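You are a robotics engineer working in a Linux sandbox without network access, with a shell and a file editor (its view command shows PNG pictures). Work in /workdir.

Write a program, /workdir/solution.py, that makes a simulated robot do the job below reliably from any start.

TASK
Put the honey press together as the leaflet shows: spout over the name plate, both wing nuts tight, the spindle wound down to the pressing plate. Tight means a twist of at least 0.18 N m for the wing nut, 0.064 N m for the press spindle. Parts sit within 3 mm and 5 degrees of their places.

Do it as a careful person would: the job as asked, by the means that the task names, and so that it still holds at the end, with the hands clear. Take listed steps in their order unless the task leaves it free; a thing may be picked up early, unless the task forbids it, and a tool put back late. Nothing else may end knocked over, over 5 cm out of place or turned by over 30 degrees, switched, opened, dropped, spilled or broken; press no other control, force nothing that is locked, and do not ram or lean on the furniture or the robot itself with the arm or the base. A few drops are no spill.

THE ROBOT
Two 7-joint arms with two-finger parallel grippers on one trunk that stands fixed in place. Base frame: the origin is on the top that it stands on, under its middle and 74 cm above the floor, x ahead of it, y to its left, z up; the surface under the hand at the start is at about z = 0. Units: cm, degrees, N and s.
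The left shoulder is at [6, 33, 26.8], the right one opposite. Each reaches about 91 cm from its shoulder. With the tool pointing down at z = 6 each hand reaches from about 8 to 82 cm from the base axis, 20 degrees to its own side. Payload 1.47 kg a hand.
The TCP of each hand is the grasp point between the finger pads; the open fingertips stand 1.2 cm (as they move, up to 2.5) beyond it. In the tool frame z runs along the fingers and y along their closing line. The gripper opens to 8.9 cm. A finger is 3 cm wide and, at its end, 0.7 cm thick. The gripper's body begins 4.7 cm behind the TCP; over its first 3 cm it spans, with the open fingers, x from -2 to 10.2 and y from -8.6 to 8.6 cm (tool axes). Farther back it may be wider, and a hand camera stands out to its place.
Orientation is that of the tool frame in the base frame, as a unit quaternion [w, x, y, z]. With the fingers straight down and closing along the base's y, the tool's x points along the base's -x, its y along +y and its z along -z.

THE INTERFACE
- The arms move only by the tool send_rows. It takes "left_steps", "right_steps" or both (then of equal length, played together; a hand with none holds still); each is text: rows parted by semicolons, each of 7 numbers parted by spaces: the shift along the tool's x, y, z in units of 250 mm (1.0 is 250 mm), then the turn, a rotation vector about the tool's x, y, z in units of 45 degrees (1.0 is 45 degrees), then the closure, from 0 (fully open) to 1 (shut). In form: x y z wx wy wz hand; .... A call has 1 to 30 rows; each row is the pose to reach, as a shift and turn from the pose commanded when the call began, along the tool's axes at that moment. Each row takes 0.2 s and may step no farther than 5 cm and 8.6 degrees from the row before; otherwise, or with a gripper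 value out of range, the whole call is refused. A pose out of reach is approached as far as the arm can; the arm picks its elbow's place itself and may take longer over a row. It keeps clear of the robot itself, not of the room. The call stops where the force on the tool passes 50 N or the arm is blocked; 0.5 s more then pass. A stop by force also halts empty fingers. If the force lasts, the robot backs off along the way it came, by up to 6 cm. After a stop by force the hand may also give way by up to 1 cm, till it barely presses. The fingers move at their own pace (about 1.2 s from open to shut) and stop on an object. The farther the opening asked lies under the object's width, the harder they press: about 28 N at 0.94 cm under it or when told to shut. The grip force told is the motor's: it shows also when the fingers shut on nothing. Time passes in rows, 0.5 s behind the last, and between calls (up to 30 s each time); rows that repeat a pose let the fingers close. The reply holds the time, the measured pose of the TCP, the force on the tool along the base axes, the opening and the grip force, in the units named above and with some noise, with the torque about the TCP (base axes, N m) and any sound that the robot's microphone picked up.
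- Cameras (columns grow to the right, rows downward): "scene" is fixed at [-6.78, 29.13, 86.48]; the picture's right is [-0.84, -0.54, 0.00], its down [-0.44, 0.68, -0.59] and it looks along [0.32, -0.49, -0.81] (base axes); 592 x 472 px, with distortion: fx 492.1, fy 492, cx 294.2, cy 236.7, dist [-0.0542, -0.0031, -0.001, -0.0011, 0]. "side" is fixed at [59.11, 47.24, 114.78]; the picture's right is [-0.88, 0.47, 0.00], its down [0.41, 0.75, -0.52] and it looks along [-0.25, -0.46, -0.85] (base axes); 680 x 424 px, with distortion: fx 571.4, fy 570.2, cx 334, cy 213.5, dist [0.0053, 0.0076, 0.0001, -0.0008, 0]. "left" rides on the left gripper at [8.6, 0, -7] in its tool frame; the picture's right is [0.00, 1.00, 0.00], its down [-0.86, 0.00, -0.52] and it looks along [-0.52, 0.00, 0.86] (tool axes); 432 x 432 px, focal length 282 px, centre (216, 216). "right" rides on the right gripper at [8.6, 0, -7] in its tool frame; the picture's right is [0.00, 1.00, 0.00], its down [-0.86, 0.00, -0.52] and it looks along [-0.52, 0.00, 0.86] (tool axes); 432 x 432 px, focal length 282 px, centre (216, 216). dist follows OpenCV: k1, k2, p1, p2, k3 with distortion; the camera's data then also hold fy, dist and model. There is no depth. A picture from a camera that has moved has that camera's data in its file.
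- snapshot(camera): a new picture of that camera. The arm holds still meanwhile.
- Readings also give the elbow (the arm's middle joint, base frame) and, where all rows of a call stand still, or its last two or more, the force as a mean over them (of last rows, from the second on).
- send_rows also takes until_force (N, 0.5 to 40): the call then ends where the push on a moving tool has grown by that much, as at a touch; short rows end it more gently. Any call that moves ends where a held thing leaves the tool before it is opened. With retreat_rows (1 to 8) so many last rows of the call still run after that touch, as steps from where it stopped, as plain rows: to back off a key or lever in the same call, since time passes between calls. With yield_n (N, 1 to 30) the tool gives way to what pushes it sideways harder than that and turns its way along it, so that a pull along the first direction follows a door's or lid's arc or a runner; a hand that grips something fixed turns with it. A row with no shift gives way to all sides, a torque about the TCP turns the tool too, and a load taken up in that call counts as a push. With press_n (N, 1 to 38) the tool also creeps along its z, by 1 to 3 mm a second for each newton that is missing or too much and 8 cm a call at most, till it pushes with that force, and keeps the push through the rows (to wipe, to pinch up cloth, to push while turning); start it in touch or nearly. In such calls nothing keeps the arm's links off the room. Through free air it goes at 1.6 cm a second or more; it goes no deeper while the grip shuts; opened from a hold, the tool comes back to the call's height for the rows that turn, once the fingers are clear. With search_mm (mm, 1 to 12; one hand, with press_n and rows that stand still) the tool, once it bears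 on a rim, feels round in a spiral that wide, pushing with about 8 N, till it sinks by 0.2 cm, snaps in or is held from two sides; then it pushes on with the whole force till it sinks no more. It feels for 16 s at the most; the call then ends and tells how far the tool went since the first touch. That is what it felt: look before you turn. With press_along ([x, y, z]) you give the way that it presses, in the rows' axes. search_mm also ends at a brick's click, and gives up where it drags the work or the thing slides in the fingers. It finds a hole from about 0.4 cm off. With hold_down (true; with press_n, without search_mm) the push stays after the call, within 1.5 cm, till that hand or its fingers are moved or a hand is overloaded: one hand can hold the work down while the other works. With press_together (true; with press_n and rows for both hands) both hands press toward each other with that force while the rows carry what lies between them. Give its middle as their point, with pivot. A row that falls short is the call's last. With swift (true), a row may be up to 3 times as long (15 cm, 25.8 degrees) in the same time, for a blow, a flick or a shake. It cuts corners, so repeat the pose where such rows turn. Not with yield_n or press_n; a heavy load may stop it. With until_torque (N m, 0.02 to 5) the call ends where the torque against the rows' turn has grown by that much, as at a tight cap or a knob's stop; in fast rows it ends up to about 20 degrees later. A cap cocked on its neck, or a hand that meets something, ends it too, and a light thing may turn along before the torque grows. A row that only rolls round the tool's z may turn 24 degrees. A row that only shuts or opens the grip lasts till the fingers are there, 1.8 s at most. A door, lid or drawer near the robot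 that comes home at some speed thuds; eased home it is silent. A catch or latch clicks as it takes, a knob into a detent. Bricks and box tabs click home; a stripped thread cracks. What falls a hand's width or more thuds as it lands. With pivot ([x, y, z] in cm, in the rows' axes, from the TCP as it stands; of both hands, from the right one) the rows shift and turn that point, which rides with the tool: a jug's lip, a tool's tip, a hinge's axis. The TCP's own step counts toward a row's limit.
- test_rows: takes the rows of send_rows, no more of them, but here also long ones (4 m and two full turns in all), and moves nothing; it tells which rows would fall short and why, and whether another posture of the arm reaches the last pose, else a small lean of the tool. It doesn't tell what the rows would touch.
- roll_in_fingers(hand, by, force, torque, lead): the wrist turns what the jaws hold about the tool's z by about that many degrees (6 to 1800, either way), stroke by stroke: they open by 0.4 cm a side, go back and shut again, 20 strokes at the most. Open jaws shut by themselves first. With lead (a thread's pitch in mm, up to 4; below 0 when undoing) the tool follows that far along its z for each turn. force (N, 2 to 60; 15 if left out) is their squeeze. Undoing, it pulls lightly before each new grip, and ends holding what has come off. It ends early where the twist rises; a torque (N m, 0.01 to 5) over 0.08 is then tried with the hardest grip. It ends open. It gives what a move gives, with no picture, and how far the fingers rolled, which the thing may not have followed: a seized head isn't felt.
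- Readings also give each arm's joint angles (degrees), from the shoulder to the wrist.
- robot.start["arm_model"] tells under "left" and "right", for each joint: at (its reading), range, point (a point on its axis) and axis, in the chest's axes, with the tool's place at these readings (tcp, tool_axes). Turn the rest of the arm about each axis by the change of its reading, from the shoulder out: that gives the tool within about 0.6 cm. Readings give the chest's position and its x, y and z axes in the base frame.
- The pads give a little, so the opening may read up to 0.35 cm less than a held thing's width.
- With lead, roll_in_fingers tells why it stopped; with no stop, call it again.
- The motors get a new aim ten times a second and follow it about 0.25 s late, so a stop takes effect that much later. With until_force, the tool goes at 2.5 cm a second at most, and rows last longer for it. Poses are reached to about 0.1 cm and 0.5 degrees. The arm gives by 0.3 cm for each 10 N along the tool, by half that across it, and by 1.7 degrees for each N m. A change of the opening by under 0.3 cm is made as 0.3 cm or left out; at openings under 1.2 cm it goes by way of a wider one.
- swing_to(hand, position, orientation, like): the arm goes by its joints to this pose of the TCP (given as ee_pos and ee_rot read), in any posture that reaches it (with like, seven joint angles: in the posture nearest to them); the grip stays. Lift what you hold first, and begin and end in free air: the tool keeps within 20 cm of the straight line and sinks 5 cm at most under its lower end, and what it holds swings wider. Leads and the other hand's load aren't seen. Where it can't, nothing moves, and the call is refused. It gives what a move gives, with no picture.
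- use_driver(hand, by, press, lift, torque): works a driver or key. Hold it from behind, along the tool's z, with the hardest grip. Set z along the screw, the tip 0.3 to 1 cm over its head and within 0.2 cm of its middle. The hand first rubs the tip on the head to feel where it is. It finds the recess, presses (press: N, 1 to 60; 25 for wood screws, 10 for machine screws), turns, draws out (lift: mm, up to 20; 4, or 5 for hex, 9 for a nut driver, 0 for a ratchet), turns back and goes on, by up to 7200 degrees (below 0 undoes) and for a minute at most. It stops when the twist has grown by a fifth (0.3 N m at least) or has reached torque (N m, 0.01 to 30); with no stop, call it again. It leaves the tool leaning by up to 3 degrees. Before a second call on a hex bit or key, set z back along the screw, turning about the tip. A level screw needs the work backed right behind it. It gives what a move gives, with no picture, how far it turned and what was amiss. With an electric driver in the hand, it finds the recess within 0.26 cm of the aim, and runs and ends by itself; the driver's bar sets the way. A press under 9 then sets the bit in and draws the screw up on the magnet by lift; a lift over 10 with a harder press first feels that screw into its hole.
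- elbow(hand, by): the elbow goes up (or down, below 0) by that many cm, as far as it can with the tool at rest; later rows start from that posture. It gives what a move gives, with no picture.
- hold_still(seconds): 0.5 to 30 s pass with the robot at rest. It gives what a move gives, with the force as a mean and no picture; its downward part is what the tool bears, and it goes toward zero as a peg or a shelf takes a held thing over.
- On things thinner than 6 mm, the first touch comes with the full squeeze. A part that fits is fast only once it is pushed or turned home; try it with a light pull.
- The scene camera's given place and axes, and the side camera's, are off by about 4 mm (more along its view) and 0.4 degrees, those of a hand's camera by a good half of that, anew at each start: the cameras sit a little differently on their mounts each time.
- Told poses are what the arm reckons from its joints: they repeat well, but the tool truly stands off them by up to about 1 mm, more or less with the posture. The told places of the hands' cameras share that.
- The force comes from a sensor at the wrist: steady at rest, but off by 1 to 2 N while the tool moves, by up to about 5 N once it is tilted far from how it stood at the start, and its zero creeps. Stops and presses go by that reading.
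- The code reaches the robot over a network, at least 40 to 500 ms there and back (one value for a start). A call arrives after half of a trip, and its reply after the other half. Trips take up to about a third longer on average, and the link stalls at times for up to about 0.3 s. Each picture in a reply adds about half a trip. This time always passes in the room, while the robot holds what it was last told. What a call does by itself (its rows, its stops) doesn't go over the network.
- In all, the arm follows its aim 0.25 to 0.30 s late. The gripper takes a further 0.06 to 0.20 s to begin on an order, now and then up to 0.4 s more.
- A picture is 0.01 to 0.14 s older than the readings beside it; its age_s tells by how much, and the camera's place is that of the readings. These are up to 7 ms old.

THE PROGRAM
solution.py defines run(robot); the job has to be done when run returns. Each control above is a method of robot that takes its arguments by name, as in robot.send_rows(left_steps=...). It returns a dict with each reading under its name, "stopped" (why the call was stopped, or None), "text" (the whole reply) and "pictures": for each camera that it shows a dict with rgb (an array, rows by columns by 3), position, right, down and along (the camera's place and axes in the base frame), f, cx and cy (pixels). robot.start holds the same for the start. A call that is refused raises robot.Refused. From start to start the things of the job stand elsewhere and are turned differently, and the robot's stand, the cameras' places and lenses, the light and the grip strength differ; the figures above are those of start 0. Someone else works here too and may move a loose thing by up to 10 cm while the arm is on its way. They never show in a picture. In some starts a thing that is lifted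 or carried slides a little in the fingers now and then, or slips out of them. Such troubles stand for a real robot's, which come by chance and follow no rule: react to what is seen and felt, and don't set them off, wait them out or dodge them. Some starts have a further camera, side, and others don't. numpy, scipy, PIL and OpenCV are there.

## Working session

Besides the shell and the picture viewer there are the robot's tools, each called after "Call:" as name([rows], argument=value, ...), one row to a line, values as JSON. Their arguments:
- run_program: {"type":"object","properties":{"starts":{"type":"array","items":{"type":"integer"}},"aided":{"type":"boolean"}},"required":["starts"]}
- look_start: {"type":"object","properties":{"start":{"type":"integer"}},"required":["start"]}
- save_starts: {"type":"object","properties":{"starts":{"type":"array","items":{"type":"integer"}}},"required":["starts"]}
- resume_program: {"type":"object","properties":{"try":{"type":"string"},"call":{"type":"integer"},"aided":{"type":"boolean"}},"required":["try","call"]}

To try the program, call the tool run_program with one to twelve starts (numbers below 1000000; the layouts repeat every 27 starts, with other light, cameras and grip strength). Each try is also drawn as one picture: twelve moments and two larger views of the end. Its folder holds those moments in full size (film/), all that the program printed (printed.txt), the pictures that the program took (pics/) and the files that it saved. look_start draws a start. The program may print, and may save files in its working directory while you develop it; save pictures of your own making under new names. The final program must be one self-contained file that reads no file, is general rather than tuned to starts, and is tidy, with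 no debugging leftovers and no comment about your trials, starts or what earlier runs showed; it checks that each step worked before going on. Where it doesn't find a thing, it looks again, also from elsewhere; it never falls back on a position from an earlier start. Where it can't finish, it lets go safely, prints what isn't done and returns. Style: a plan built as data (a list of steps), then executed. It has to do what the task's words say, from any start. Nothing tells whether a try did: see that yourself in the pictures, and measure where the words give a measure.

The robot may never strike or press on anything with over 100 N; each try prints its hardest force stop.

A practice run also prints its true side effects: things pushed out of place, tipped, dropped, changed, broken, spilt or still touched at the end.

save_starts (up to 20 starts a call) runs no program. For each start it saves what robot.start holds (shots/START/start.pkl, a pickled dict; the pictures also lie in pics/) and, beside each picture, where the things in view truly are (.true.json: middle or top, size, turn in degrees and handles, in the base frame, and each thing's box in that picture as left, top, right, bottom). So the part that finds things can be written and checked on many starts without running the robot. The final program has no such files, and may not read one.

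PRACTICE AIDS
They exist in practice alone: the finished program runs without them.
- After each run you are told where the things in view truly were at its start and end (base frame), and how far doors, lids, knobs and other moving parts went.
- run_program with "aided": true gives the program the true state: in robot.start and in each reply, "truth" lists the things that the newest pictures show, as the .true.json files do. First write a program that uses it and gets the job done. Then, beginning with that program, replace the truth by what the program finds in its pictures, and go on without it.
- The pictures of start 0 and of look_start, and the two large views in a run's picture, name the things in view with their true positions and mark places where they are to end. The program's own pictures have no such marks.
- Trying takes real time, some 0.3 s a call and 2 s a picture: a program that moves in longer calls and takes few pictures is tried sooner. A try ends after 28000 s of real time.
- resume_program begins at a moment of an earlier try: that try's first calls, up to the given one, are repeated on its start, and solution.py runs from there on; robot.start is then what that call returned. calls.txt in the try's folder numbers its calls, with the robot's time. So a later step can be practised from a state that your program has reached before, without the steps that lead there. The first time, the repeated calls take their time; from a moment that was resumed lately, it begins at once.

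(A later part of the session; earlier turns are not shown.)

```bash
cd /workdir; cat src/10_geom.py src/20_parts.py src/30_kin.py
```

```text
"""Assembles the honey press as its leaflet shows.

The hand cameras find the parts, whose models are fitted to the edges in the pictures. A model
of the arms chooses grips and postures that keep clear of the room. The job is the list PLAN at
the end of this file; every step is checked by a look, or by the twist felt, before the next.
Lengths are in cm, angles in degrees, poses are 4 x 4 matrices in the base frame.
"""
import itertools
import math
from dataclasses import dataclass, field

import cv2
import numpy as np
from scipy import ndimage
from scipy.sparse.csgraph import dijkstra
from scipy.spatial.transform import Rotation


class Setback(Exception):
    """A step did not work out this time and may be tried again."""


# ---------------------------------------------------------------------------- poses

def pose(position=(0, 0, 0), axes=None):
    T = np.eye(4)
    T[:3, 3] = position
    if axes is not None:
        T[:3, :3] = axes
    return T


def shift(x=0.0, y=0.0, z=0.0):
    return pose((x, y, z))


def turn(axis, angle):
    return pose(axes=Rotation.from_euler(axis, angle, degrees=True).as_matrix())


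def nudge(v):
    """The pose given by a shift v[:3] and a rotation vector v[3:6]."""
    return pose(v[:3], cv2.Rodrigues(np.radians(np.array(v[3:6], float)))[0])


def inverse(T):
    return pose(-T[:3, :3].T @ T[:3, 3], T[:3, :3].T)


def apply(T, points):
    return points @ T[:3, :3].T + T[:3, 3]


def difference(A, B):
    """The shift and rotation vector that lead from A to B, along A's axes."""
    D = inverse(A) @ B
    return np.r_[D[:3, 3], Rotation.from_matrix(D[:3, :3]).as_rotvec(degrees=True)]


def apart(A, B):
    """Distance and angle between two poses."""
    v = difference(A, B)
    return np.linalg.norm(v[:3]), np.linalg.norm(v[3:])


def heading(T):
    """The direction of a pose's x axis, seen from above."""
    return math.degrees(math.atan2(T[1, 0], T[0, 0]))


def lean(T):
    """The angle between a pose's z axis and the vertical."""
    return math.degrees(math.acos(np.clip(T[2, 2], -1, 1)))


def wrap(angle, period=360):
    return (angle + period / 2) % period - period / 2


def unit(v):
    return v / np.maximum(np.linalg.norm(v, axis=-1, keepdims=True), 1e-9)


def standing(x, y, z=0.0, yaw=0.0):
    return shift(x, y, z) @ turn('z', yaw)


DOWN = turn('y', 180)


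# ---------------------------------------------------------------------------- solids

class Solid:
    """A convex prism or a tube along its own z. It serves for clearance, sight and edges."""

    def __init__(self, span, outline=None, radius=None, bore=0.0, at=None):
        self.span, self.radius, self.bore = span, radius, bore
        self.at = np.eye(4) if at is None else at
        self.outline = None if outline is None else np.array(outline, float)
        self.normals = np.array([[0, 0, -1.0], [0, 0, 1.0]])
        self.offsets = np.array([-span[0], span[1]], float)
        if outline is not None:
            side = np.roll(self.outline, -1, 0) - self.outline
            out = unit(np.c_[side[:, 1], -side[:, 0]])
            out *= np.sign(np.sum(out * (self.outline - self.outline.mean(0)), 1))[:, None]
            self.normals = np.r_[self.normals, np.c_[out, np.zeros(len(out))]]
            self.offsets = np.r_[self.offsets, np.sum(out * self.outline, 1)]

    def placed(self, T):
        return Solid(self.span, self.outline, self.radius, self.bore, T @ self.at)

    def distance(self, points):
        """Signed distance of points from the surface; never too large."""
        local = (points - self.at[:3, 3]) @ self.at[:3, :3]
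        along = np.maximum(self.span[0] - local[..., 2], local[..., 2] - self.span[1])
        if self.outline is None:
            across = np.hypot(local[..., 0], local[..., 1])
            across = np.maximum(across - self.radius, self.bore - across if self.bore else -np.inf)
        else:
            across = (local @ self.normals[2:].T - self.offsets[2:]).max(-1)
        return np.hypot(np.maximum(along, 0), np.maximum(across, 0)) + np.minimum(np.maximum(along, across), 0)

    def hides(self, eye, points):
        """Which of the points the solid hides from the eye."""
        back = inverse(self.at)
        eye = apply(back, eye)
        ray = apply(back, points) - eye
        slope = ray @ self.normals.T
        t = (self.offsets - 0.01 - self.normals @ eye) / np.where(np.abs(slope) < 1e-9, 1e-9, slope)
        enter = np.where(slope <= -1e-9, t, 0).max(1)
        leave = np.where(slope > -1e-9, t, 1).min(1)
        hollow = 0
        if self.outline is None:
            a, b = np.sum(ray[:, :2] ** 2, 1) + 1e-12, ray[:, :2] @ eye[:2]

            def chord(radius):
                half = np.sqrt(np.maximum(b * b - a * (eye[:2] @ eye[:2] - radius ** 2), 0))
                return np.maximum(enter, (-b - half) / a), np.minimum(leave, (half - b) / a)

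            enter, leave = chord(self.radius - 0.02)
            if self.bore:
                first, last = chord(self.bore + 0.02)
                hollow = np.maximum(last - first, 0)
        return (leave - enter - hollow) * np.linalg.norm(ray, axis=1) > 0.01

    def edges(self, eye, step):
        """Points on the edges and on the contour seen from the eye, and their tangents."""
        lines, points, tangents = [], [], []
        if self.outline is None:
            for radius, z in itertools.product({self.radius, self.bore} - {0}, self.span):
                a = np.linspace(0, 2 * np.pi, max(12, int(2 * np.pi * radius / step)), endpoint=False)
                points.append(np.c_[radius * np.cos(a), radius * np.sin(a), np.full(len(a), z)])
                tangents.append(np.c_[-np.sin(a), np.cos(a), 0 * a])
            ex, ey, _ = apply(inverse(self.at), eye)
            if math.hypot(ex, ey) > self.radius:
                for side in (-1, 1):
                    a = math.atan2(ey, ex) + side * math.acos(self.radius / math.hypot(ex, ey))
                    lines.append([(self.radius * math.cos(a), self.radius * math.sin(a), z) for z in self.span])
        else:
            for a, b in zip(self.outline, np.roll(self.outline, -1, 0)):
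                lines += [[(*a, z), (*b, z)] for z in self.span] + [[(*a, z) for z in self.span]]
        for a, b in np.array(lines, float).reshape(-1, 2, 3):
            count = int(np.linalg.norm(b - a) / step + 0.5)
            points.append(a + (b - a) * ((np.arange(count) + 0.5) / max(count, 1))[:, None])
            tangents.append(np.tile(unit(b - a), (count, 1)))
        return apply(self.at, np.concatenate(points)), np.concatenate(tangents) @ self.at[:3, :3].T


def box(xs, ys, zs, at=None):
    return Solid(zs, [(xs[0], ys[0]), (xs[1], ys[0]), (xs[1], ys[1]), (xs[0], ys[1])], at=at)


def tube(radius, span, bore=0.0, at=None):
    return Solid(span, radius=radius, bore=bore, at=at)


def placed(solids, T):
    return [solid.placed(T) for solid in solids]


# ---------------------------------------------------------------------------- the parts
# Each part has its origin in the middle of its underside, with z up as it ends up in the press.

POST = 7.8            # from the middle of the frame to each post
BASE_TOP = 1.8
SHOULDER = 13.5       # where the cross bar rests on the posts
STUD_TOP = 16.0
PAN_FLOOR = 0.4
COMB_TOP = 5.2
BAR_TOP = 1.6
BUSH_TOP = 2.4
PLATE_TOP = 4.8
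SPINDLE_TOP = 9.2
KNOB_BOTTOM = 7.6
WING = [(0.8, 0.3), (1.7, 0.7), (2.0, 2.0), (1.85, 2.2), (1.35, 2.2), (0.8, 1.2)]
KNOB = [(2.5 * math.cos(a), 2.5 * math.sin(a)) for a in np.radians(np.arange(0, 360, 60))]

SHAPES = {
    'frame': [box((-6.75, 6.75), (-10, 10), (0, BASE_TOP)), tube(6.5, (BASE_TOP, 2.2), 6.0)]
    + [tube(radius, span, at=shift(y=y)) for y in (-POST, POST)
       for radius, span in ((0.75, (BASE_TOP, SHOULDER)), (0.4, (SHOULDER, STUD_TOP)))],
    'pan': [tube(5.8, (0, 3), 5.55), tube(5.55, (0, PAN_FLOOR)), tube(4.7, (PAN_FLOOR, 0.8), 4.45),
            tube(0.55, (5.8, 8.8), at=shift(z=1.0) @ turn('y', 90))],
    'basket': [tube(4.3, (0, 8), 4.05), tube(4.05, (0, COMB_TOP))],
    'plate': [tube(3.9, (0, 0.6)), tube(1.1, (0.6, PLATE_TOP))],
    'bar': [box((-9.7, 9.7), (-1.5, 1.5), (0, BAR_TOP)), tube(1.4, (BAR_TOP, BUSH_TOP), 0.7)]
    + [tube(0.5, (BAR_TOP - 0.01, BAR_TOP), at=shift(x)) for x in (-POST, POST)],
    'nut': [tube(0.9, (0, 1.2), 0.48)]
    + [Solid((-0.17, 0.17), WING, at=turn('z', a) @ turn('x', 90)) for a in (0, 180)],
    'spindle': [Solid((KNOB_BOTTOM, SPINDLE_TOP), KNOB), tube(0.58, (0.8, KNOB_BOTTOM)), tube(0.42, (0, 0.8))],
    'rest': [box((-7, 7), (-2.2, 2.2), (0, 0.8)), tube(1.7, (0.8, 4), 0.65)]
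    + [tube(0.33, (0.8, 1.8), at=shift(x)) for x in (-5, 5)],
    'leaflet': [box((0, 32), (-21, 21), (-1, 0), at=turn('y', -55))],
}


# ---------------------------------------------------------------------------- model of the arms

LINKS = np.array([[0, 0, 0], [0, 0, 0], [0, 0, 29.3], [5.25, 0, 0], [-7.75, 0, 34.25], [0, 0, 0],
                  [-7.6, 0, 9.7], [0, 0, 14.98]])
CAMERA = shift(8.585, 0, -7.008) @ turn('y', -31.13) @ turn('z', 90)
WIDEST = 8.88
# link, one end, other end, radius: of the right arm; the left one is its mirror image
CAPSULES = [(0, (0, -1.5, 0), (0, 5, 0), 5.3),
            (1, (0, 8, 0), (0, 8, 12), 4.8), (1, (0, 5, 12.5), (0, 0, 12.5), 5.0), (1, (0, 0, 16), (0, 0, 19), 4.7),
            (2, (0, 0, -7), (4, 0, -2), 4.7), (2, (5.25, 1, 0), (5.25, -5, 0), 4.9),
            (3, (0, -7.5, 0), (-7.75, -7.5, 9), 4.3), (3, (-7.75, -4, 9.5), (-7.75, 0, 9.5), 4.6),
            (3, (-7.75, 0, 13), (-7.75, 0, 18), 4.3),
            (4, (0, -1, -14), (0, -6, -7), 3.7), (4, (0, -6.3, -3.5), (0, -6.3, 0), 3.7),
            (5, (0, -3, 0), (0, 1.5, 0), 4.2), (5, (-4, 0, 0), (-7.6, 0, -1), 4.2), (5, (-7.6, 0, 2), (-7.6, 0, 9), 4.1)]
MAST = [((0, 0, 0), (0, 0, 5), 5.0), ((7, 0, 8), (-11, 0, 10), 3.5), ((0.5, 0, 10), (-16.5, 0, 70), 2.4),
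        ((-15, 0, 76), (-11, 0, 83), 7.0)]
# margins to the room: of the links, the hand's body and the fingers; and to the robot itself
LINK_MARGIN, HAND_MARGIN, FINGER_MARGIN, SELF_MARGIN = 1.8, 0.7, 0.08, 1.0


def beads(a, b, radius, gap=3.5):
    """Spheres (x, y, z, radius) that fill a capsule."""
    count = 1 + math.ceil(math.dist(a, b) / gap)
    return np.c_[np.linspace(a, b, count), np.full(count, radius)]


def fingertip(opening):
    """How far the fingertips stand beyond the TCP."""
    return math.sqrt(5.5 ** 2 - (opening / 2 - 0.89) ** 2) - 3.0


def finger_spheres(opening):
    y, z = opening / 2, fingertip(opening)
    side = [(x, y + 0.35, z - back, 0.35) for x in np.linspace(-1.2, 1.2, 5) for back in (0.35, 0.95)]
    side += [(x, y + 0.6, z - back, 0.6) for x in (-0.95, 0, 0.95) for back in (1.5, 2.5, 3.5)]
    return np.array([(x, s * y, z, r) for x, y, z, r in side for s in (-1, 1)])


def hand_spheres(opening):
    y, z = opening / 2, fingertip(opening)
    a = math.radians(40.2) - math.asin((y - 0.89) / 5.5)
    knuckle = (3.5 + 4.4 * math.cos(a) - 2.4 * math.sin(a), -9.1 + 4.4 * math.sin(a) + 2.4 * math.cos(a))
    side = [(0, y + 1.3, z - 5, 1.4), (0, (y + 1.3 + knuckle[0]) / 2, (z - 5 + knuckle[1]) / 2, 1.4),
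            (0, *knuckle, 1.3), (0, 1.2, -6.7, 2.1), (0, 3.6, -6.7, 2.1), (1.3, 4.7, -5.5, 0.8),
            (-1.3, 4.7, -5.5, 0.8), (0, 2.7, -9.5, 2.9), (0, 1.2, -12.5, 3.9), (0, 4.8, -16.5, 1.3)]
    middle = [(8.7, 0, -8.3, 2.8), (5.3, 0, -11, 1.4), (-4, 0, -10, 2.6), (-4, 0, -13, 2.6), (0, 0, -9, 3.0)]
    return np.array([(x, s * y, z, r) for x, y, z, r in side for s in (-1, 1)] + middle)


def hand_solids(opening):
    """What of the hand gets in the way of its camera."""
    y, z = opening / 2, fingertip(opening)
    return [box((-1.6, 1.6), sorted((s * (y - 0.08), s * (y + thick))), span) for s in (-1, 1)
            for thick, span in ((0.85, (z - 1, z + 0.1)), (1.35, (z - 4.3, z - 0.7)), (4.5, (-8, z - 4)))]


def carried(frames, spheres):
    """The spheres' middles for each of many poses."""
    return spheres[:, :3] @ frames[:, :3, :3].transpose(0, 2, 1) + frames[:, None, :3, 3]


def room_gap(middles, radii, solids):
    """For each set of spheres, its least distance from the solids."""
    gap = np.full(len(middles), np.inf)
    low, high = middles.min(1), middles.max(1)
    bound = np.linalg.norm(high - low, axis=1) / 2 + radii.max() + 4
    for solid in solids:
        near = solid.distance((low + high) / 2) < bound
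        if near.any():
            gap[near] = np.minimum(gap[near], (solid.distance(middles[near]) - radii).min(1))
    return gap


def sphere_gap(middles, radii, others, other_radii):
    square = np.sum(middles ** 2, -1)[..., None] + np.sum(others ** 2, -1)[..., None, :] \
        - 2 * middles @ np.swapaxes(others, -1, -2)
    return (np.sqrt(np.maximum(square, 0)) - radii[:, None] - other_radii).min((1, 2))


@dataclass
class Room:
    """What an arm must keep clear of: solids, the robot's other parts, and its own load's size."""
    solids: list
    robot: np.ndarray
    openings: tuple
    load: np.ndarray = field(default_factory=lambda: np.zeros((0, 4)))

    def __post_init__(self):
        self.hand = np.concatenate([hand_spheres(w) for w in self.openings])
        self.fingers = np.concatenate([finger_spheres(w) for w in self.openings])

    def hand_gap(self, tools):
        """Clearance of the hand and its load at many tool poses."""
        body = np.r_[self.hand, self.load]
        middles = carried(tools, body)
        fingers = room_gap(carried(tools, self.fingers), self.fingers[:, 3] + FINGER_MARGIN, self.solids[1:])
        table = room_gap(carried(tools, self.fingers), self.fingers[:, 3] + FINGER_MARGIN, self.solids[:1])
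        return np.min([room_gap(middles, body[:, 3] + HAND_MARGIN, self.solids), 4 * fingers,
                       np.where(table < 0, table, np.inf),
                       sphere_gap(middles, body[:, 3] + SELF_MARGIN, self.robot[:, :3], self.robot[:, 3])], 0)


class Chain:
    """Kinematics and shape of one arm. Its methods take many postures at once."""

    def __init__(self, model, chest):
        self.shoulder = np.array(model['point'][0]) + chest
        mirror = math.copysign(1, model['axis'][0][2])
        self.signs = np.array([mirror, 1, mirror, 1, mirror, 1, mirror])
        self.limits = np.array(model['range'], float).T
        self.spheres = [np.concatenate([beads(a, b, r) for k, a, b, r in CAPSULES if k == link]) * [1, mirror, 1, 1]
                        for link in range(6)]
        x, y, z = self.shoulder
        self.column = np.r_[beads((x, y, 2), (x, y, z - 5), 4.8), [(x, y, -1, 6.6)]]
        self.starts = self.random_postures(40)

    def random_postures(self, count):
        return np.random.default_rng(1).uniform([-110, -70, -90, 50, -150, 10, -170],
                                                [130, 50, 90, 150, 150, 130, 170], (count, 7))

    def frames(self, q):
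        """The frames of the seven links and of the tool."""
        angles = np.radians(np.atleast_2d(q) * self.signs)
        T = np.tile(pose(self.shoulder), (len(angles), 1, 1))
        frames = np.empty((len(angles), 8, 4, 4))
        for k, (c, s) in enumerate(zip(np.cos(angles).T[:, :, None], np.sin(angles).T[:, :, None])):
            T[:, :3, 3] += T[:, :3, :3] @ LINKS[k]
            i, j = (2, 0) if k % 2 else (0, 1)
            T[:, :3, i], T[:, :3, j] = c * T[:, :3, i] + s * T[:, :3, j], c * T[:, :3, j] - s * T[:, :3, i]
            frames[:, k] = T
        frames[:, 7] = T @ (pose(LINKS[7]) @ turn('z', 180))
        return frames

    def track(self, q, goals, rounds, damping=1e-4):
        """Goes to the goals with the least joint motion, as the robot does. Gives the miss too."""
        for k in range(rounds + 1):
            frames = self.frames(q)
            tool = frames[:, 7]
            spin = Rotation.from_matrix(goals[:, :3, :3] @ tool[:, :3, :3].transpose(0, 2, 1)).as_rotvec()
            error = np.c_[(goals[:, :3, 3] - tool[:, :3, 3]) / 20, spin]
            if k == rounds:
                return q, 20 * np.linalg.norm(error, axis=1)
            axes = np.stack([frames[:, j, :3, 2 - j % 2] for j in range(7)], 1) * self.signs[:, None]
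            J = np.concatenate([np.cross(axes, tool[:, None, :3, 3] - frames[:, :7, :3, 3]) / 20, axes], 2)
            step = (J @ np.linalg.solve(J.transpose(0, 2, 1) @ J + damping * np.eye(6), error[..., None]))[..., 0]
            q = q + np.degrees(step / np.maximum(1, np.abs(step).max(1, keepdims=True) / 0.6))

    def body(self, q, opening):
        """All spheres of the arm in one posture."""
        frames = self.frames(q)[0]
        groups = list(zip(frames, self.spheres)) + [(frames[7], hand_spheres(opening)),
                                                    (frames[7], finger_spheres(opening)[::5])]
        return np.concatenate([np.c_[apply(T, s[:, :3]), s[:, 3]] for T, s in groups])

    def clearance(self, q, room):
        """By how much each posture keeps its margins; below 0 it does not."""
        frames = self.frames(q)
        links = [(carried(frames[:, k], s), s[:, 3]) for k, s in enumerate(self.spheres)]
        hand = np.r_[room.hand, room.load, room.fingers[::6]]
        links.append((carried(frames[:, 7], hand), hand[:, 3]))

        def group(*which):
            return np.concatenate([links[k][0] for k in which], 1), np.concatenate([links[k][1] for k in which])

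        arm, radii = group(1, 2, 3, 4, 5)
        gaps = [room.hand_gap(frames[:, 7]), room_gap(arm, radii + LINK_MARGIN, room.solids),
                sphere_gap(arm, radii + SELF_MARGIN, room.robot[:, :3], room.robot[:, 3]),
                sphere_gap(*group(3, 4, 5, 6), self.column[:, :3], self.column[:, 3] + SELF_MARGIN),
                sphere_gap(*group(4, 5, 6), *group(0, 1)) - SELF_MARGIN,
                sphere_gap(*group(6), *group(2, 3)) - SELF_MARGIN,
                np.minimum(q - self.limits[0] - 8, self.limits[1] - 8 - q).min(1) / 8,
                (q[:, 3] - 35) / 8]
        return np.min(gaps, 0)

    def follow(self, q, tools, room):
        """Runs each posture along its row of tool poses; gives the last posture and least clearance."""
        q, gap = q.copy(), np.full(len(q), np.inf)
        for k in range(tools.shape[1]):
            alive = np.flatnonzero(gap > -1)
            if not len(alive):
                break
            q[alive], miss = self.track(q[alive], tools[alive, k], 2)
            gap[alive] = np.minimum(gap[alive], np.where(miss < 0.1, self.clearance(q[alive], room), -9))
        return q, gap

    def way(self, start, goal, room, tilt=180):
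        """Postures between which the joints may move in straight lines from start to goal."""
        ends = np.array([start, goal])
        end_gaps = np.minimum(self.clearance(ends, room), 1.0) - 0.15
        pointing = self.frames(ends)[:, 7, :3, 2]
        upright = np.cos(min(np.pi, np.arccos(np.clip(-pointing[:, 2].max(), -1, 1)) + np.radians(tilt)))

        def free(q):
            away = np.abs(q[:, None] - ends).max(2)
            need = np.minimum(end_gaps + np.maximum(away - 6, 0) / 15, 1.0).min(1)
            return (self.clearance(q, room) >= need) & (-self.frames(q)[:, 7, 2, 2] >= upright)

        def line(a, b):
            return np.linspace(a, b, 2 + int(np.max(np.abs(b - a) * [2, 2, 2, 2, 1, 1, 0.6]) / 5))

        if free(line(start, goal)).all():
            return [goal]
        rng = np.random.default_rng(2)
        for spread in (1.0, 2.0):
            nodes = start + (goal - start) * rng.uniform(-0.2, 1.2, (500, 1)).clip(0, 1) \
                + rng.normal(0, spread, (500, 7)) * rng.uniform(4, 20, (500, 1))
            nodes = np.r_[ends, nodes[free(nodes)][:160]]
            lengths = np.linalg.norm((nodes[:, None] - nodes) * [1, 1, 1, 1, 0.7, 0.7, 0.4], axis=2) + 15
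            checked = set()
            for _ in range(500):
                cost, before = dijkstra(lengths, indices=0, return_predecessors=True)
                if not np.isfinite(cost[1]):
                    break
                path = [1]
                while path[0]:
                    path.insert(0, before[path[0]])
                for a, b in zip(path, path[1:]):
                    if (a, b) not in checked and not free(line(nodes[a], nodes[b])).all():
                        lengths[a, b] = lengths[b, a] = 0
                        break
                    checked.add((a, b))
                else:
                    return list(nodes[path[1:]])
        return None


def sampled(corners, step=2.5, angle=12):
    """Tool poses along many routes, each given by its corner poses."""
    corners = np.array(corners)
    tools = [corners[:, 0]]
    for A, B in zip(corners.transpose(1, 0, 2, 3), corners.transpose(1, 0, 2, 3)[1:]):
        move = B[:, :3, 3] - A[:, :3, 3]
        spin = Rotation.from_matrix(A[:, :3, :3].transpose(0, 2, 1) @ B[:, :3, :3]).as_rotvec(degrees=True)
        count = max(1, math.ceil(max(np.linalg.norm(move, axis=1).max() / step,
                                     np.linalg.norm(spin, axis=1).max() / angle)))
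        for t in np.arange(1, count + 1) / count:
            T = A.copy()
            T[:, :3, 3] += t * move
            T[:, :3, :3] = A[:, :3, :3] @ Rotation.from_rotvec(t * spin, degrees=True).as_matrix()
            tools.append(T)
    return np.stack(tools, 1)


def crowding(gap):
    """The cost of little clearance."""
    return 3 * np.exp(-np.clip(gap, 0, 3))


@dataclass
class Route:
    """Tool poses to pass in straight lines, and the posture found for the first of them."""
    corners: list
    cost: float = 0.0
    grip: object = None
    posture: np.ndarray = None
    straight: bool = False


def solve(chain, now, routes, room, loaded, batch=20):
    """The routes that the arm can run, best first. The room 'loaded' holds for the way there."""
    if not routes:
        return []
    tools = sampled([route.corners for route in routes])
    gap = room.hand_gap(tools.reshape(-1, 4, 4)).reshape(len(routes), -1).min(1)
    gap = np.minimum(gap, loaded.hand_gap(tools[:, 0]))
    here, room_now = chain.frames(now)[0, 7], chain.clearance(now[None], loaded)[0]
    own = np.array([route.cost for route in routes])
    least = own + crowding(gap)
    turning = np.array([apart(here, T)[1] for T in tools[:, 0]])
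    order = [k for k in np.argsort(least + turning / 300, kind='stable') if gap[k] >= 0]

    def rate(q, which, straight):
        _, gaps = chain.follow(q, tools[which], room)
        costs = own[which] + crowding(gaps) + 0.5 * (not straight) + np.abs(q - now) @ [1, 1, 1, 1, 1, 1, 0.3] / 250 \
            + np.maximum(np.abs(q) - [130, 55, 130, 155, 130, 130, 135], 0).sum(1) / 30
        return [Route(routes[k].corners, cost, routes[k].grip, posture, straight)
                for k, cost, posture, left in zip(which, costs, q, gaps) if left >= 0]

    def settled(k, slack):
        return found and min(route.cost for route in found) < least[k] + slack

    found = []
    for first in range(0, len(order), batch):
        chosen = np.array(order[first:first + batch])
        if settled(chosen[0], 3):
            break
        q, gaps = chain.follow(np.tile(now, (len(chosen), 1)), sampled([[here, T] for T in tools[chosen, 0]])[:, 1:], loaded)
        good = (gaps >= min(0.3, room_now - 0.1)) & (turning[chosen] < 150)
        found += rate(q[good], chosen[good], True)
        if settled(chosen[0], 1.3):
            break
        seeds = np.r_[[now], chain.starts]
        which = np.repeat(chosen, len(seeds))
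        q, _ = chain.track(np.tile(seeds, (len(chosen), 1)), tools[which, 0], 14, 1e-2)
        q, miss = chain.track(wrap(q), tools[which, 0], 2)
        good = (miss < 0.05) & np.all((q > chain.limits[0]) & (q < chain.limits[1]), 1)
        found += rate(q[good], which[good], False)
    return sorted(found, key=lambda route: route.cost)
```

```bash
cd /workdir; cat src/40_vision.py src/50_arm.py src/60_hands.py
```

```text
# ---------------------------------------------------------------------------- pictures

def pick_up(image, pixels):
    """The image's values at an array of pixel places, which has three axes."""
    pixels = np.float32(pixels)
    return cv2.remap(image, pixels[..., 0], pixels[..., 1], cv2.INTER_LINEAR, borderMode=cv2.BORDER_REPLICATE)


class View:
    """A picture from a hand camera, with the place that it was taken from."""

    def __init__(self, picture, arm):
        self.arm, self.opening = arm, arm.opening
        self.rgb = np.float32(picture['rgb'])
        axes = Rotation.from_matrix(np.array([picture['right'], picture['down'], picture['along']]).T).as_matrix()
        self.told = pose(picture['position'], axes)
        self.tool = self.told @ inverse(CAMERA)
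        self.focal, self.middle = picture['f'], np.array([picture['cx'], picture['cy']]) - 0.5
        self.size = np.array(self.rgb.shape[1::-1])
        smooth = cv2.GaussianBlur(self.rgb, (0, 0), 0.6)
        smooth /= np.median(smooth.reshape(-1, 3), 0).clip(70)
        self.contrast = smooth @ np.float32([[0.2, 0.9, 0.3], [0.3, -0.9, 0.3], [0.15, 0, -0.6]])

    @property
    def camera(self):
        return self.told @ nudge(self.arm.mount)

    def pixels(self, points):
        """Where points given in the camera's frame show."""
        return self.focal * points[..., :2] / np.maximum(points[..., 2:], 1e-3) + self.middle

    def project(self, points):
        return self.pixels(apply(inverse(self.camera), points))

    def inside(self, pixels, rim=2):
        return np.all((pixels > rim) & (pixels < self.size - 1 - rim), -1)

    def ground(self, pixels, z):
        """The points at height z that show at these pixels."""
        pixels, camera = np.asarray(pixels, float), self.camera
        rays = np.concatenate([(pixels - self.middle) / self.focal, np.ones_like(pixels[..., :1])], -1) @ camera[:3, :3].T
        return camera[:3, 3] + rays * (z - camera[2, 3]) / np.minimum(rays[..., 2:], -1e-3)

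    def outline(self, solids, T, others=(), step=5):
        """Visible edge points of solids at T (camera frame): in their frame, as pixels, their normals."""
        eye = inverse(T)[:3, 3]
        spacing = step * max(np.linalg.norm(eye), 8) / self.focal
        points, tangents = map(np.concatenate, zip(*[solid.edges(eye, spacing) for solid in solids]))
        seen = apply(T, points)
        keep = self.inside(self.pixels(seen), 4) & (seen[:, 2] > 2)
        for solid in solids:
            keep[keep] = ~solid.hides(eye, points[keep])
        camera = self.camera
        for solid in [*others, *placed(hand_solids(self.opening), self.tool)]:
            keep[keep] = ~solid.hides(camera[:3, 3], apply(camera, seen[keep]))
        pixels = self.pixels(seen[keep])
        along = unit(self.pixels(apply(T, points[keep] + 0.01 * tangents[keep])) - pixels)
        return points[keep], pixels, along[:, ::-1] * [1, -1]

    def nearest_edges(self, pixels, normals, reach):
        """How far along each normal the likeliest edge lies, and how clear it is (0 to 1)."""
        steps = np.arange(-reach - 1, reach + 1.01, 0.5)
        line = pixels[:, None] + normals[:, None] * steps[:, None]
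        aside = (normals[:, ::-1] * [1, -1])[:, None]
        profile = sum(pick_up(self.contrast, line + k * aside) for k in (-1.5, 0, 1.5)) / 3
        strength = np.linalg.norm(profile[:, 2:] - profile[:, :-2], axis=2)
        before, here, after = strength[:, :-2], strength[:, 1:-1], strength[:, 2:]
        offsets = steps[2:-2]
        merit = np.where((here >= before) & (here > after), here / (here + 0.05), 0) * np.exp(-(offsets / reach) ** 2)
        best = np.arange(len(pixels)), merit.argmax(1)
        bend = np.minimum(before[best] - 2 * here[best] + after[best], -1e-6)
        offset = offsets[best[1]] + np.clip(0.25 * (before[best] - after[best]) / bend, -0.5, 0.5)
        return offset, np.where(merit[best] > 0, np.clip((here[best] - 0.012) / 0.03, 0, 1), 0)


@dataclass
class Fit:
    values: np.ndarray
    support: float      # share of the model's visible edge points that lie on an edge
    count: int
    spread: np.ndarray
    pose: np.ndarray = None


def fit_edges(sights, leeway, reaches):
    """Finds the values that lay models on the edges of pictures.

    A sight is (view, solids, place, others): place(values) is the solids' pose in the camera's
    frame, and others may hide them. leeway tells how far from zero each value is likely to be.
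    """
    leeway = np.array(leeway, float)
    values, count = np.zeros(len(leeway)), 0
    support, matrix = 0.0, np.eye(len(leeway))
    for reach in reaches:
        slopes, misses, clear = [], [], []
        for view, solids, place, others in sights:
            points, pixels, normals = view.outline(solids, place(values), others)
            if len(points) < 4:
                continue
            miss, clearness = view.nearest_edges(pixels, normals, reach)
            moved = [view.pixels(apply(place(values + step), points)) - pixels for step in np.diag(leeway) * 1e-3]
            slopes.append(np.sum(np.array(moved) * normals, 2).T * 1e3)
            misses.append(miss)
            clear.append(clearness)
        if not slopes:
            return Fit(values, 0.0, 0, leeway)
        slope, miss, clearness = map(np.concatenate, (slopes, misses, clear))
        step = np.zeros(len(leeway))
        for scale in (reach / 2, reach / 3, reach / 4):
            weight = clearness / (1 + ((miss - slope @ step) / scale) ** 2) ** 2 / max(scale, 1) ** 2
            matrix = slope.T @ (slope * weight[:, None]) + np.eye(len(leeway))
            step = np.linalg.solve(matrix, slope.T @ (weight * miss) - values / leeway)
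        values = values + step * leeway
        support, count = np.mean(clearness * (np.abs(miss - slope @ step) < 1)), len(miss)
    return Fit(values, support, count, np.sqrt(np.diag(np.linalg.inv(matrix))) * leeway)


def fit_pose(views, solids, guess, leeway, reaches=(8, 5, 3, 2, 2), others=(), held=False):
    """Refines a pose, given in the base frame or, if held, in the tool's.

    leeway has six values: shifts and turns along the guess's own axes.
    """
    def sight(view):
        start = inverse(view.camera) @ (view.tool @ guess if held else guess)
        return view, solids, lambda values: start @ nudge(values), others

    fit = fit_edges([sight(view) for view in views], np.maximum(leeway, 1e-4), reaches)
    fit.pose = guess @ nudge(fit.values)
    return fit


# ---------------------------------------------------------------------------- driving the arms

class Arm:
    """One arm with its gripper and camera."""

    def __init__(self, robot, side, readings):
        self.robot, self.side, self.readings = robot, side, readings
        self.chain = Chain(robot.start['arm_model'][side], np.array(robot.start['chest position']))
        self.closure = 1 - self.reading('gripper_width') / WIDEST
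        self.mount = np.zeros(6)            # how the camera truly sits, against what is told
        self.held, self.load = None, None   # the part in the fingers, and its pose in the tool's frame

    def reading(self, name):
        return np.array(self.readings[f'{self.side}_{name}'], float)

    @property
    def tool(self):
        w, x, y, z = self.reading('ee_rot')
        return pose(self.reading('ee_pos'), Rotation.from_quat([x, y, z, w]).as_matrix())

    @property
    def joints(self):
        return self.reading('joint angles')

    @property
    def opening(self):
        return float(self.reading('gripper_width'))

    def call(self, control, **arguments):
        try:
            reply = getattr(self.robot, control)(**arguments)
        except self.robot.Refused as refusal:
            raise Setback(f'{control} was refused: {refusal}') from None
        self.readings.update(reply)
        return reply

    def send(self, rows, **options):
        """Sends rows, each a shift and a rotation vector along the tool's axes."""
        text = '; '.join(' '.join(f'{v:.5f}' for v in [*(row[:3] / 25), *(row[3:] / 45), np.clip(self.closure, 0, 1)])
                         for row in rows)
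        return self.call('send_rows', **{f'{self.side}_steps': text}, **options)

    def glide(self, goal, step=3.0, **options):
        """Moves straight toward the goal; gives the last reply, which may tell of a stop."""
        while True:
            move = difference(self.tool, goal)
            count = max(1, math.ceil(max(np.linalg.norm(move[:3]) / step, np.linalg.norm(move[3:]) / 8)))
            rows = [move * k / count for k in range(1, min(count, 30) + 1)]
            aim = self.tool @ nudge(rows[-1])
            reply = self.send(rows, **options)
            if count <= 30 or reply['stopped'] or apart(self.tool, aim)[0] > 1 or apart(self.tool, aim)[1] > 3:
                return reply

    def move(self, goal, step=3.0, exact=False):
        """Moves straight to the goal, and with exact corrects what is left over."""
        for _ in range(4):
            reply = self.glide(goal, step)
            distance, angle = apart(self.tool, goal)
            if reply['stopped']:
                raise Setback(f'the {self.side} arm was stopped: {reply["stopped"]}')
            if distance < (0.03 if exact else 0.3) and angle < (0.25 if exact else 1.2):
                return
        if distance > 0.3 or angle > 1.2:
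            raise Setback(f'the {self.side} arm fell short')

    def swing(self, posture):
        """Goes by the joints to a posture, in pieces short enough to keep near a straight line."""
        start = self.joints
        path = self.chain.frames(np.linspace(start, posture, 21))[:, 7]
        chord = np.linspace(path[0, :3, 3], path[-1, :3, 3], 21)
        if np.linalg.norm(path[:, :3, 3] - chord, axis=1).max() > 14 or path[:, 2, 3].min() < chord[:, 2].min() - 3:
            self.swing((start + posture) / 2)
            return self.swing(posture)
        x, y, z, w = Rotation.from_matrix(path[-1, :3, :3]).as_quat()
        reply = self.call('swing_to', hand=self.side, position=path[-1, :3, 3].tolist(),
                          orientation=[w, x, y, z], like=posture.tolist())
        if reply['stopped'] or np.abs(self.joints - posture).max() > 12:
            raise Setback(f'the {self.side} arm did not reach its posture')

    def open(self, width):
        self.closure = 1 - width / WIDEST
        self.send([np.zeros(6)])

    def rest(self, seconds=0.5):
        self.call('hold_still', seconds=seconds)


    def picture(self):
        self.rest()
        return View(self.call('snapshot', camera=self.side)['pictures'][self.side], self)


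# ---------------------------------------------------------------------------- grips

@dataclass
class Grip:
    at: np.ndarray      # the tool's pose in the part's frame
    width: float        # of the part between the pads
    opening: float      # of the jaws on the way in and out
    cost: float = 0.0


def pinch(point, azimuth, tilt, depth, width):
    """The tool pose whose jaws close level along the azimuth and reach depth below the point.

    The tool leans by tilt about the closing line; above 0, its camera is on the upper side.
    """
    c, s = math.cos(math.radians(tilt)), abs(math.sin(math.radians(tilt)))
    from_tip = max((depth - 1.5 * s) / c, min(depth / (c + s), 0.6))
    aside = math.copysign(1.5 - (depth - from_tip * c) / s, tilt) if s > 1e-6 else 0.0
    return shift(*point) @ turn('z', azimuth - 90) @ DOWN @ turn('y', tilt) \
        @ shift(aside, 0, from_tip - fingertip(width))


TILTS = (0, 15, -15, 30)


def wall_grips(radius, rim, depth, width, azimuths):
    return [Grip(pinch(apply(turn('z', a), np.array([radius, 0, rim - 0.8])), a + flip, tilt, depth - 0.8, width),
                 width, 2.6, abs(tilt) / 12) for a in azimuths for flip in (0, 180) for tilt in TILTS]


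def upright_grips(kind):
    """The ways to hold a part that stands as it will in the press."""
    if kind == 'pan':
        return wall_grips(5.58, 3.0, 1.9, 0.4, [a for a in range(-150, 181, 15) if abs(a) > 25])
    if kind == 'basket':
        return wall_grips(4.03, 8.0, 2.1, 0.5, range(0, 360, 20))
    if kind == 'plate':
        return [Grip(pinch((0, 0, 3.8), a, tilt, 1.0, 2.2), 2.2, 4.2, abs(tilt) / 12)
                for a in range(0, 360, 20) for tilt in TILTS]
    if kind == 'bar':
        return [Grip(pinch((x, 0, 0.9), a, tilt, 0.65, 3.0), 3.0, 5.0, abs(tilt) / 6 + abs(x) / 2)
                for a in (90, -90) for x in (0, -3, 3) for tilt in TILTS]
    if kind == 'nut':
        return [Grip(pinch((0, 0, 0.9), a, 0, 0.6, 1.8), 1.8, 4.0) for a in (90, -90)]
    return [Grip(pinch((0, 0, 8.4), a, 0, 1.0, 4.5), 4.5, 6.6) for a in range(30, 390, 60)]


def bulk(kind):
    """Spheres that enclose a part, for its clearance while it is carried."""
    def ring(radius, z, size):
        return [(radius * math.cos(a), radius * math.sin(a), z, size) for a in np.radians(np.arange(0, 360, 30))]

    return np.array({
        'pan': ring(4.6, 1.5, 1.7) + [(0, 0, 1.5, 1.6), (7.9, 0, 1.0, 1.0)],
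        'basket': ring(3.0, 1.5, 1.7) + ring(3.0, 4, 1.7) + ring(3.0, 6.5, 1.7),
        'plate': ring(3.0, 0.6, 1.1) + [(0, 0, 1.2, 1.3)],
        'bar': [(x, 0, 1.0, 1.7) for x in np.linspace(-8.5, 8.5, 11)],
        'nut': [(0, 0, 0.8, 1.1), (1.3, 0, 1.4, 1.0), (-1.3, 0, 1.4, 1.0)],
        'spindle': ring(1.6, 8.4, 1.1) + [(0, 0, z, 0.7) for z in np.linspace(0.6, 7, 7)]}[kind])


# ---------------------------------------------------------------------------- moving about

PARKED = {'left': np.array([-10.0, -20, 0, 95, 0, 105, 0]), 'right': np.array([90.0, 0, -90, 70, 0, 110, 0])}
CARRY = STUD_TOP + 2.8      # the height at which a part clears the frame


def kind_of(name):
    return name.split()[0]


class Bench:
    """What is known of the room: the table, its walls, the parts and all else that stands on it."""

    def __init__(self):
        self.table = box((-40, 200), (-200, 200), (-50, 0))
        self.walls, self.clutter, self.poses = [], [], {}

    def parts(self, without=()):
        return [solid for name, T in self.poses.items() if name not in without
                for solid in placed(SHAPES[kind_of(name)], T)]

    def solids(self, without=()):
        return [self.table] + self.walls + self.clutter + self.parts(without)


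class Mover:
    """Takes one arm at a time to where it is needed, while the other is parked."""

    def __init__(self, robot, bench):
        readings = dict(robot.start)
        self.bench = bench
        self.arms = [Arm(robot, side, readings) for side in ('right', 'left')]

    def other(self, arm):
        return self.arms[1 - self.arms.index(arm)]

    def room(self, arm, openings=(), without=(), loaded=False, parked=True):
        other = self.other(arm)
        robot = [beads(*piece) for piece in MAST] + [
            other.chain.column, other.chain.body(PARKED[other.side] if parked else other.joints, WIDEST)]
        room = Room(self.bench.solids([*without, arm.held]), np.concatenate(robot), openings or (arm.opening,))
        if loaded and arm.held:
            spheres = bulk(kind_of(arm.held))
            room.load = np.c_[apply(arm.load, spheres[:, :3]), spheres[:, 3]]
        return room

    def swing(self, arm, posture, room):
        way = arm.chain.way(arm.joints, posture, room, tilt=20 if arm.held else 180)
        if way is None:
            raise Setback(f'no clear way for the {arm.side} arm')
        for q in way:
            arm.swing(q)

    def park(self, arm):
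        if np.abs(arm.joints - PARKED[arm.side]).max() > 12:
            self.swing(arm, PARKED[arm.side], self.room(arm, loaded=True, parked=False))

    def plan(self, arm, routes, openings=(), without=()):
        """The routes that this arm can run, best first."""
        return solve(arm.chain, arm.joints, routes, self.room(arm, openings, without),
                     self.room(arm, openings, loaded=True))

    def start(self, arm, route):
        """Brings the arm to the beginning of a planned route."""
        self.park(self.other(arm))
        if route.straight:
            arm.move(route.corners[0])
        else:
            self.swing(arm, route.posture, self.room(arm, loaded=True))

    def go(self, arm, routes, openings=(), without=()):
        found = self.plan(arm, routes, openings, without)
        if not found:
            raise Setback(f'the {arm.side} arm has no room')
        self.start(arm, found[0])
        return found[0]

    def look(self, arm, point, distances, tilts, azimuths, spots=None, without=()):
        """Takes a picture of a point. The choices are dicts of value: cost; spots should be in sight."""
        routes = []
        hiders = self.bench.solids(without)[1:]
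        for (distance, a), (tilt, b), (azimuth, c) in itertools.product(distances.items(), tilts.items(), azimuths.items()):
            tool = viewpoint(point, azimuth, tilt, distance)
            hidden = 0 if spots is None else np.mean(concealed((tool @ CAMERA)[:3, 3], spots, hiders))
            routes.append(Route([tool], a + b + c + 8 * hidden))
        self.go(arm, routes)
        return arm.picture()


def viewpoint(point, azimuth, tilt, distance):
    """The tool pose that shows a point a little above the picture's middle, clear of the fingers."""
    sight = np.array([-math.sin(math.radians(24)), 0, math.cos(math.radians(24))])
    return shift(*point) @ turn('z', azimuth + 180) @ DOWN @ turn('y', tilt) @ shift(*-(CAMERA[:3, 3] + distance * sight))


def concealed(eye, points, solids):
    hidden = np.zeros(len(points), bool)
    line = np.linspace(eye, points.mean(0), 12)
    slack = np.linalg.norm(line[1] - line[0]) + np.linalg.norm(points - line[-1], axis=1).max()
    for solid in solids:
        if solid.distance(line).min() < slack:
            hidden |= solid.hides(eye, points)
    return hidden
```

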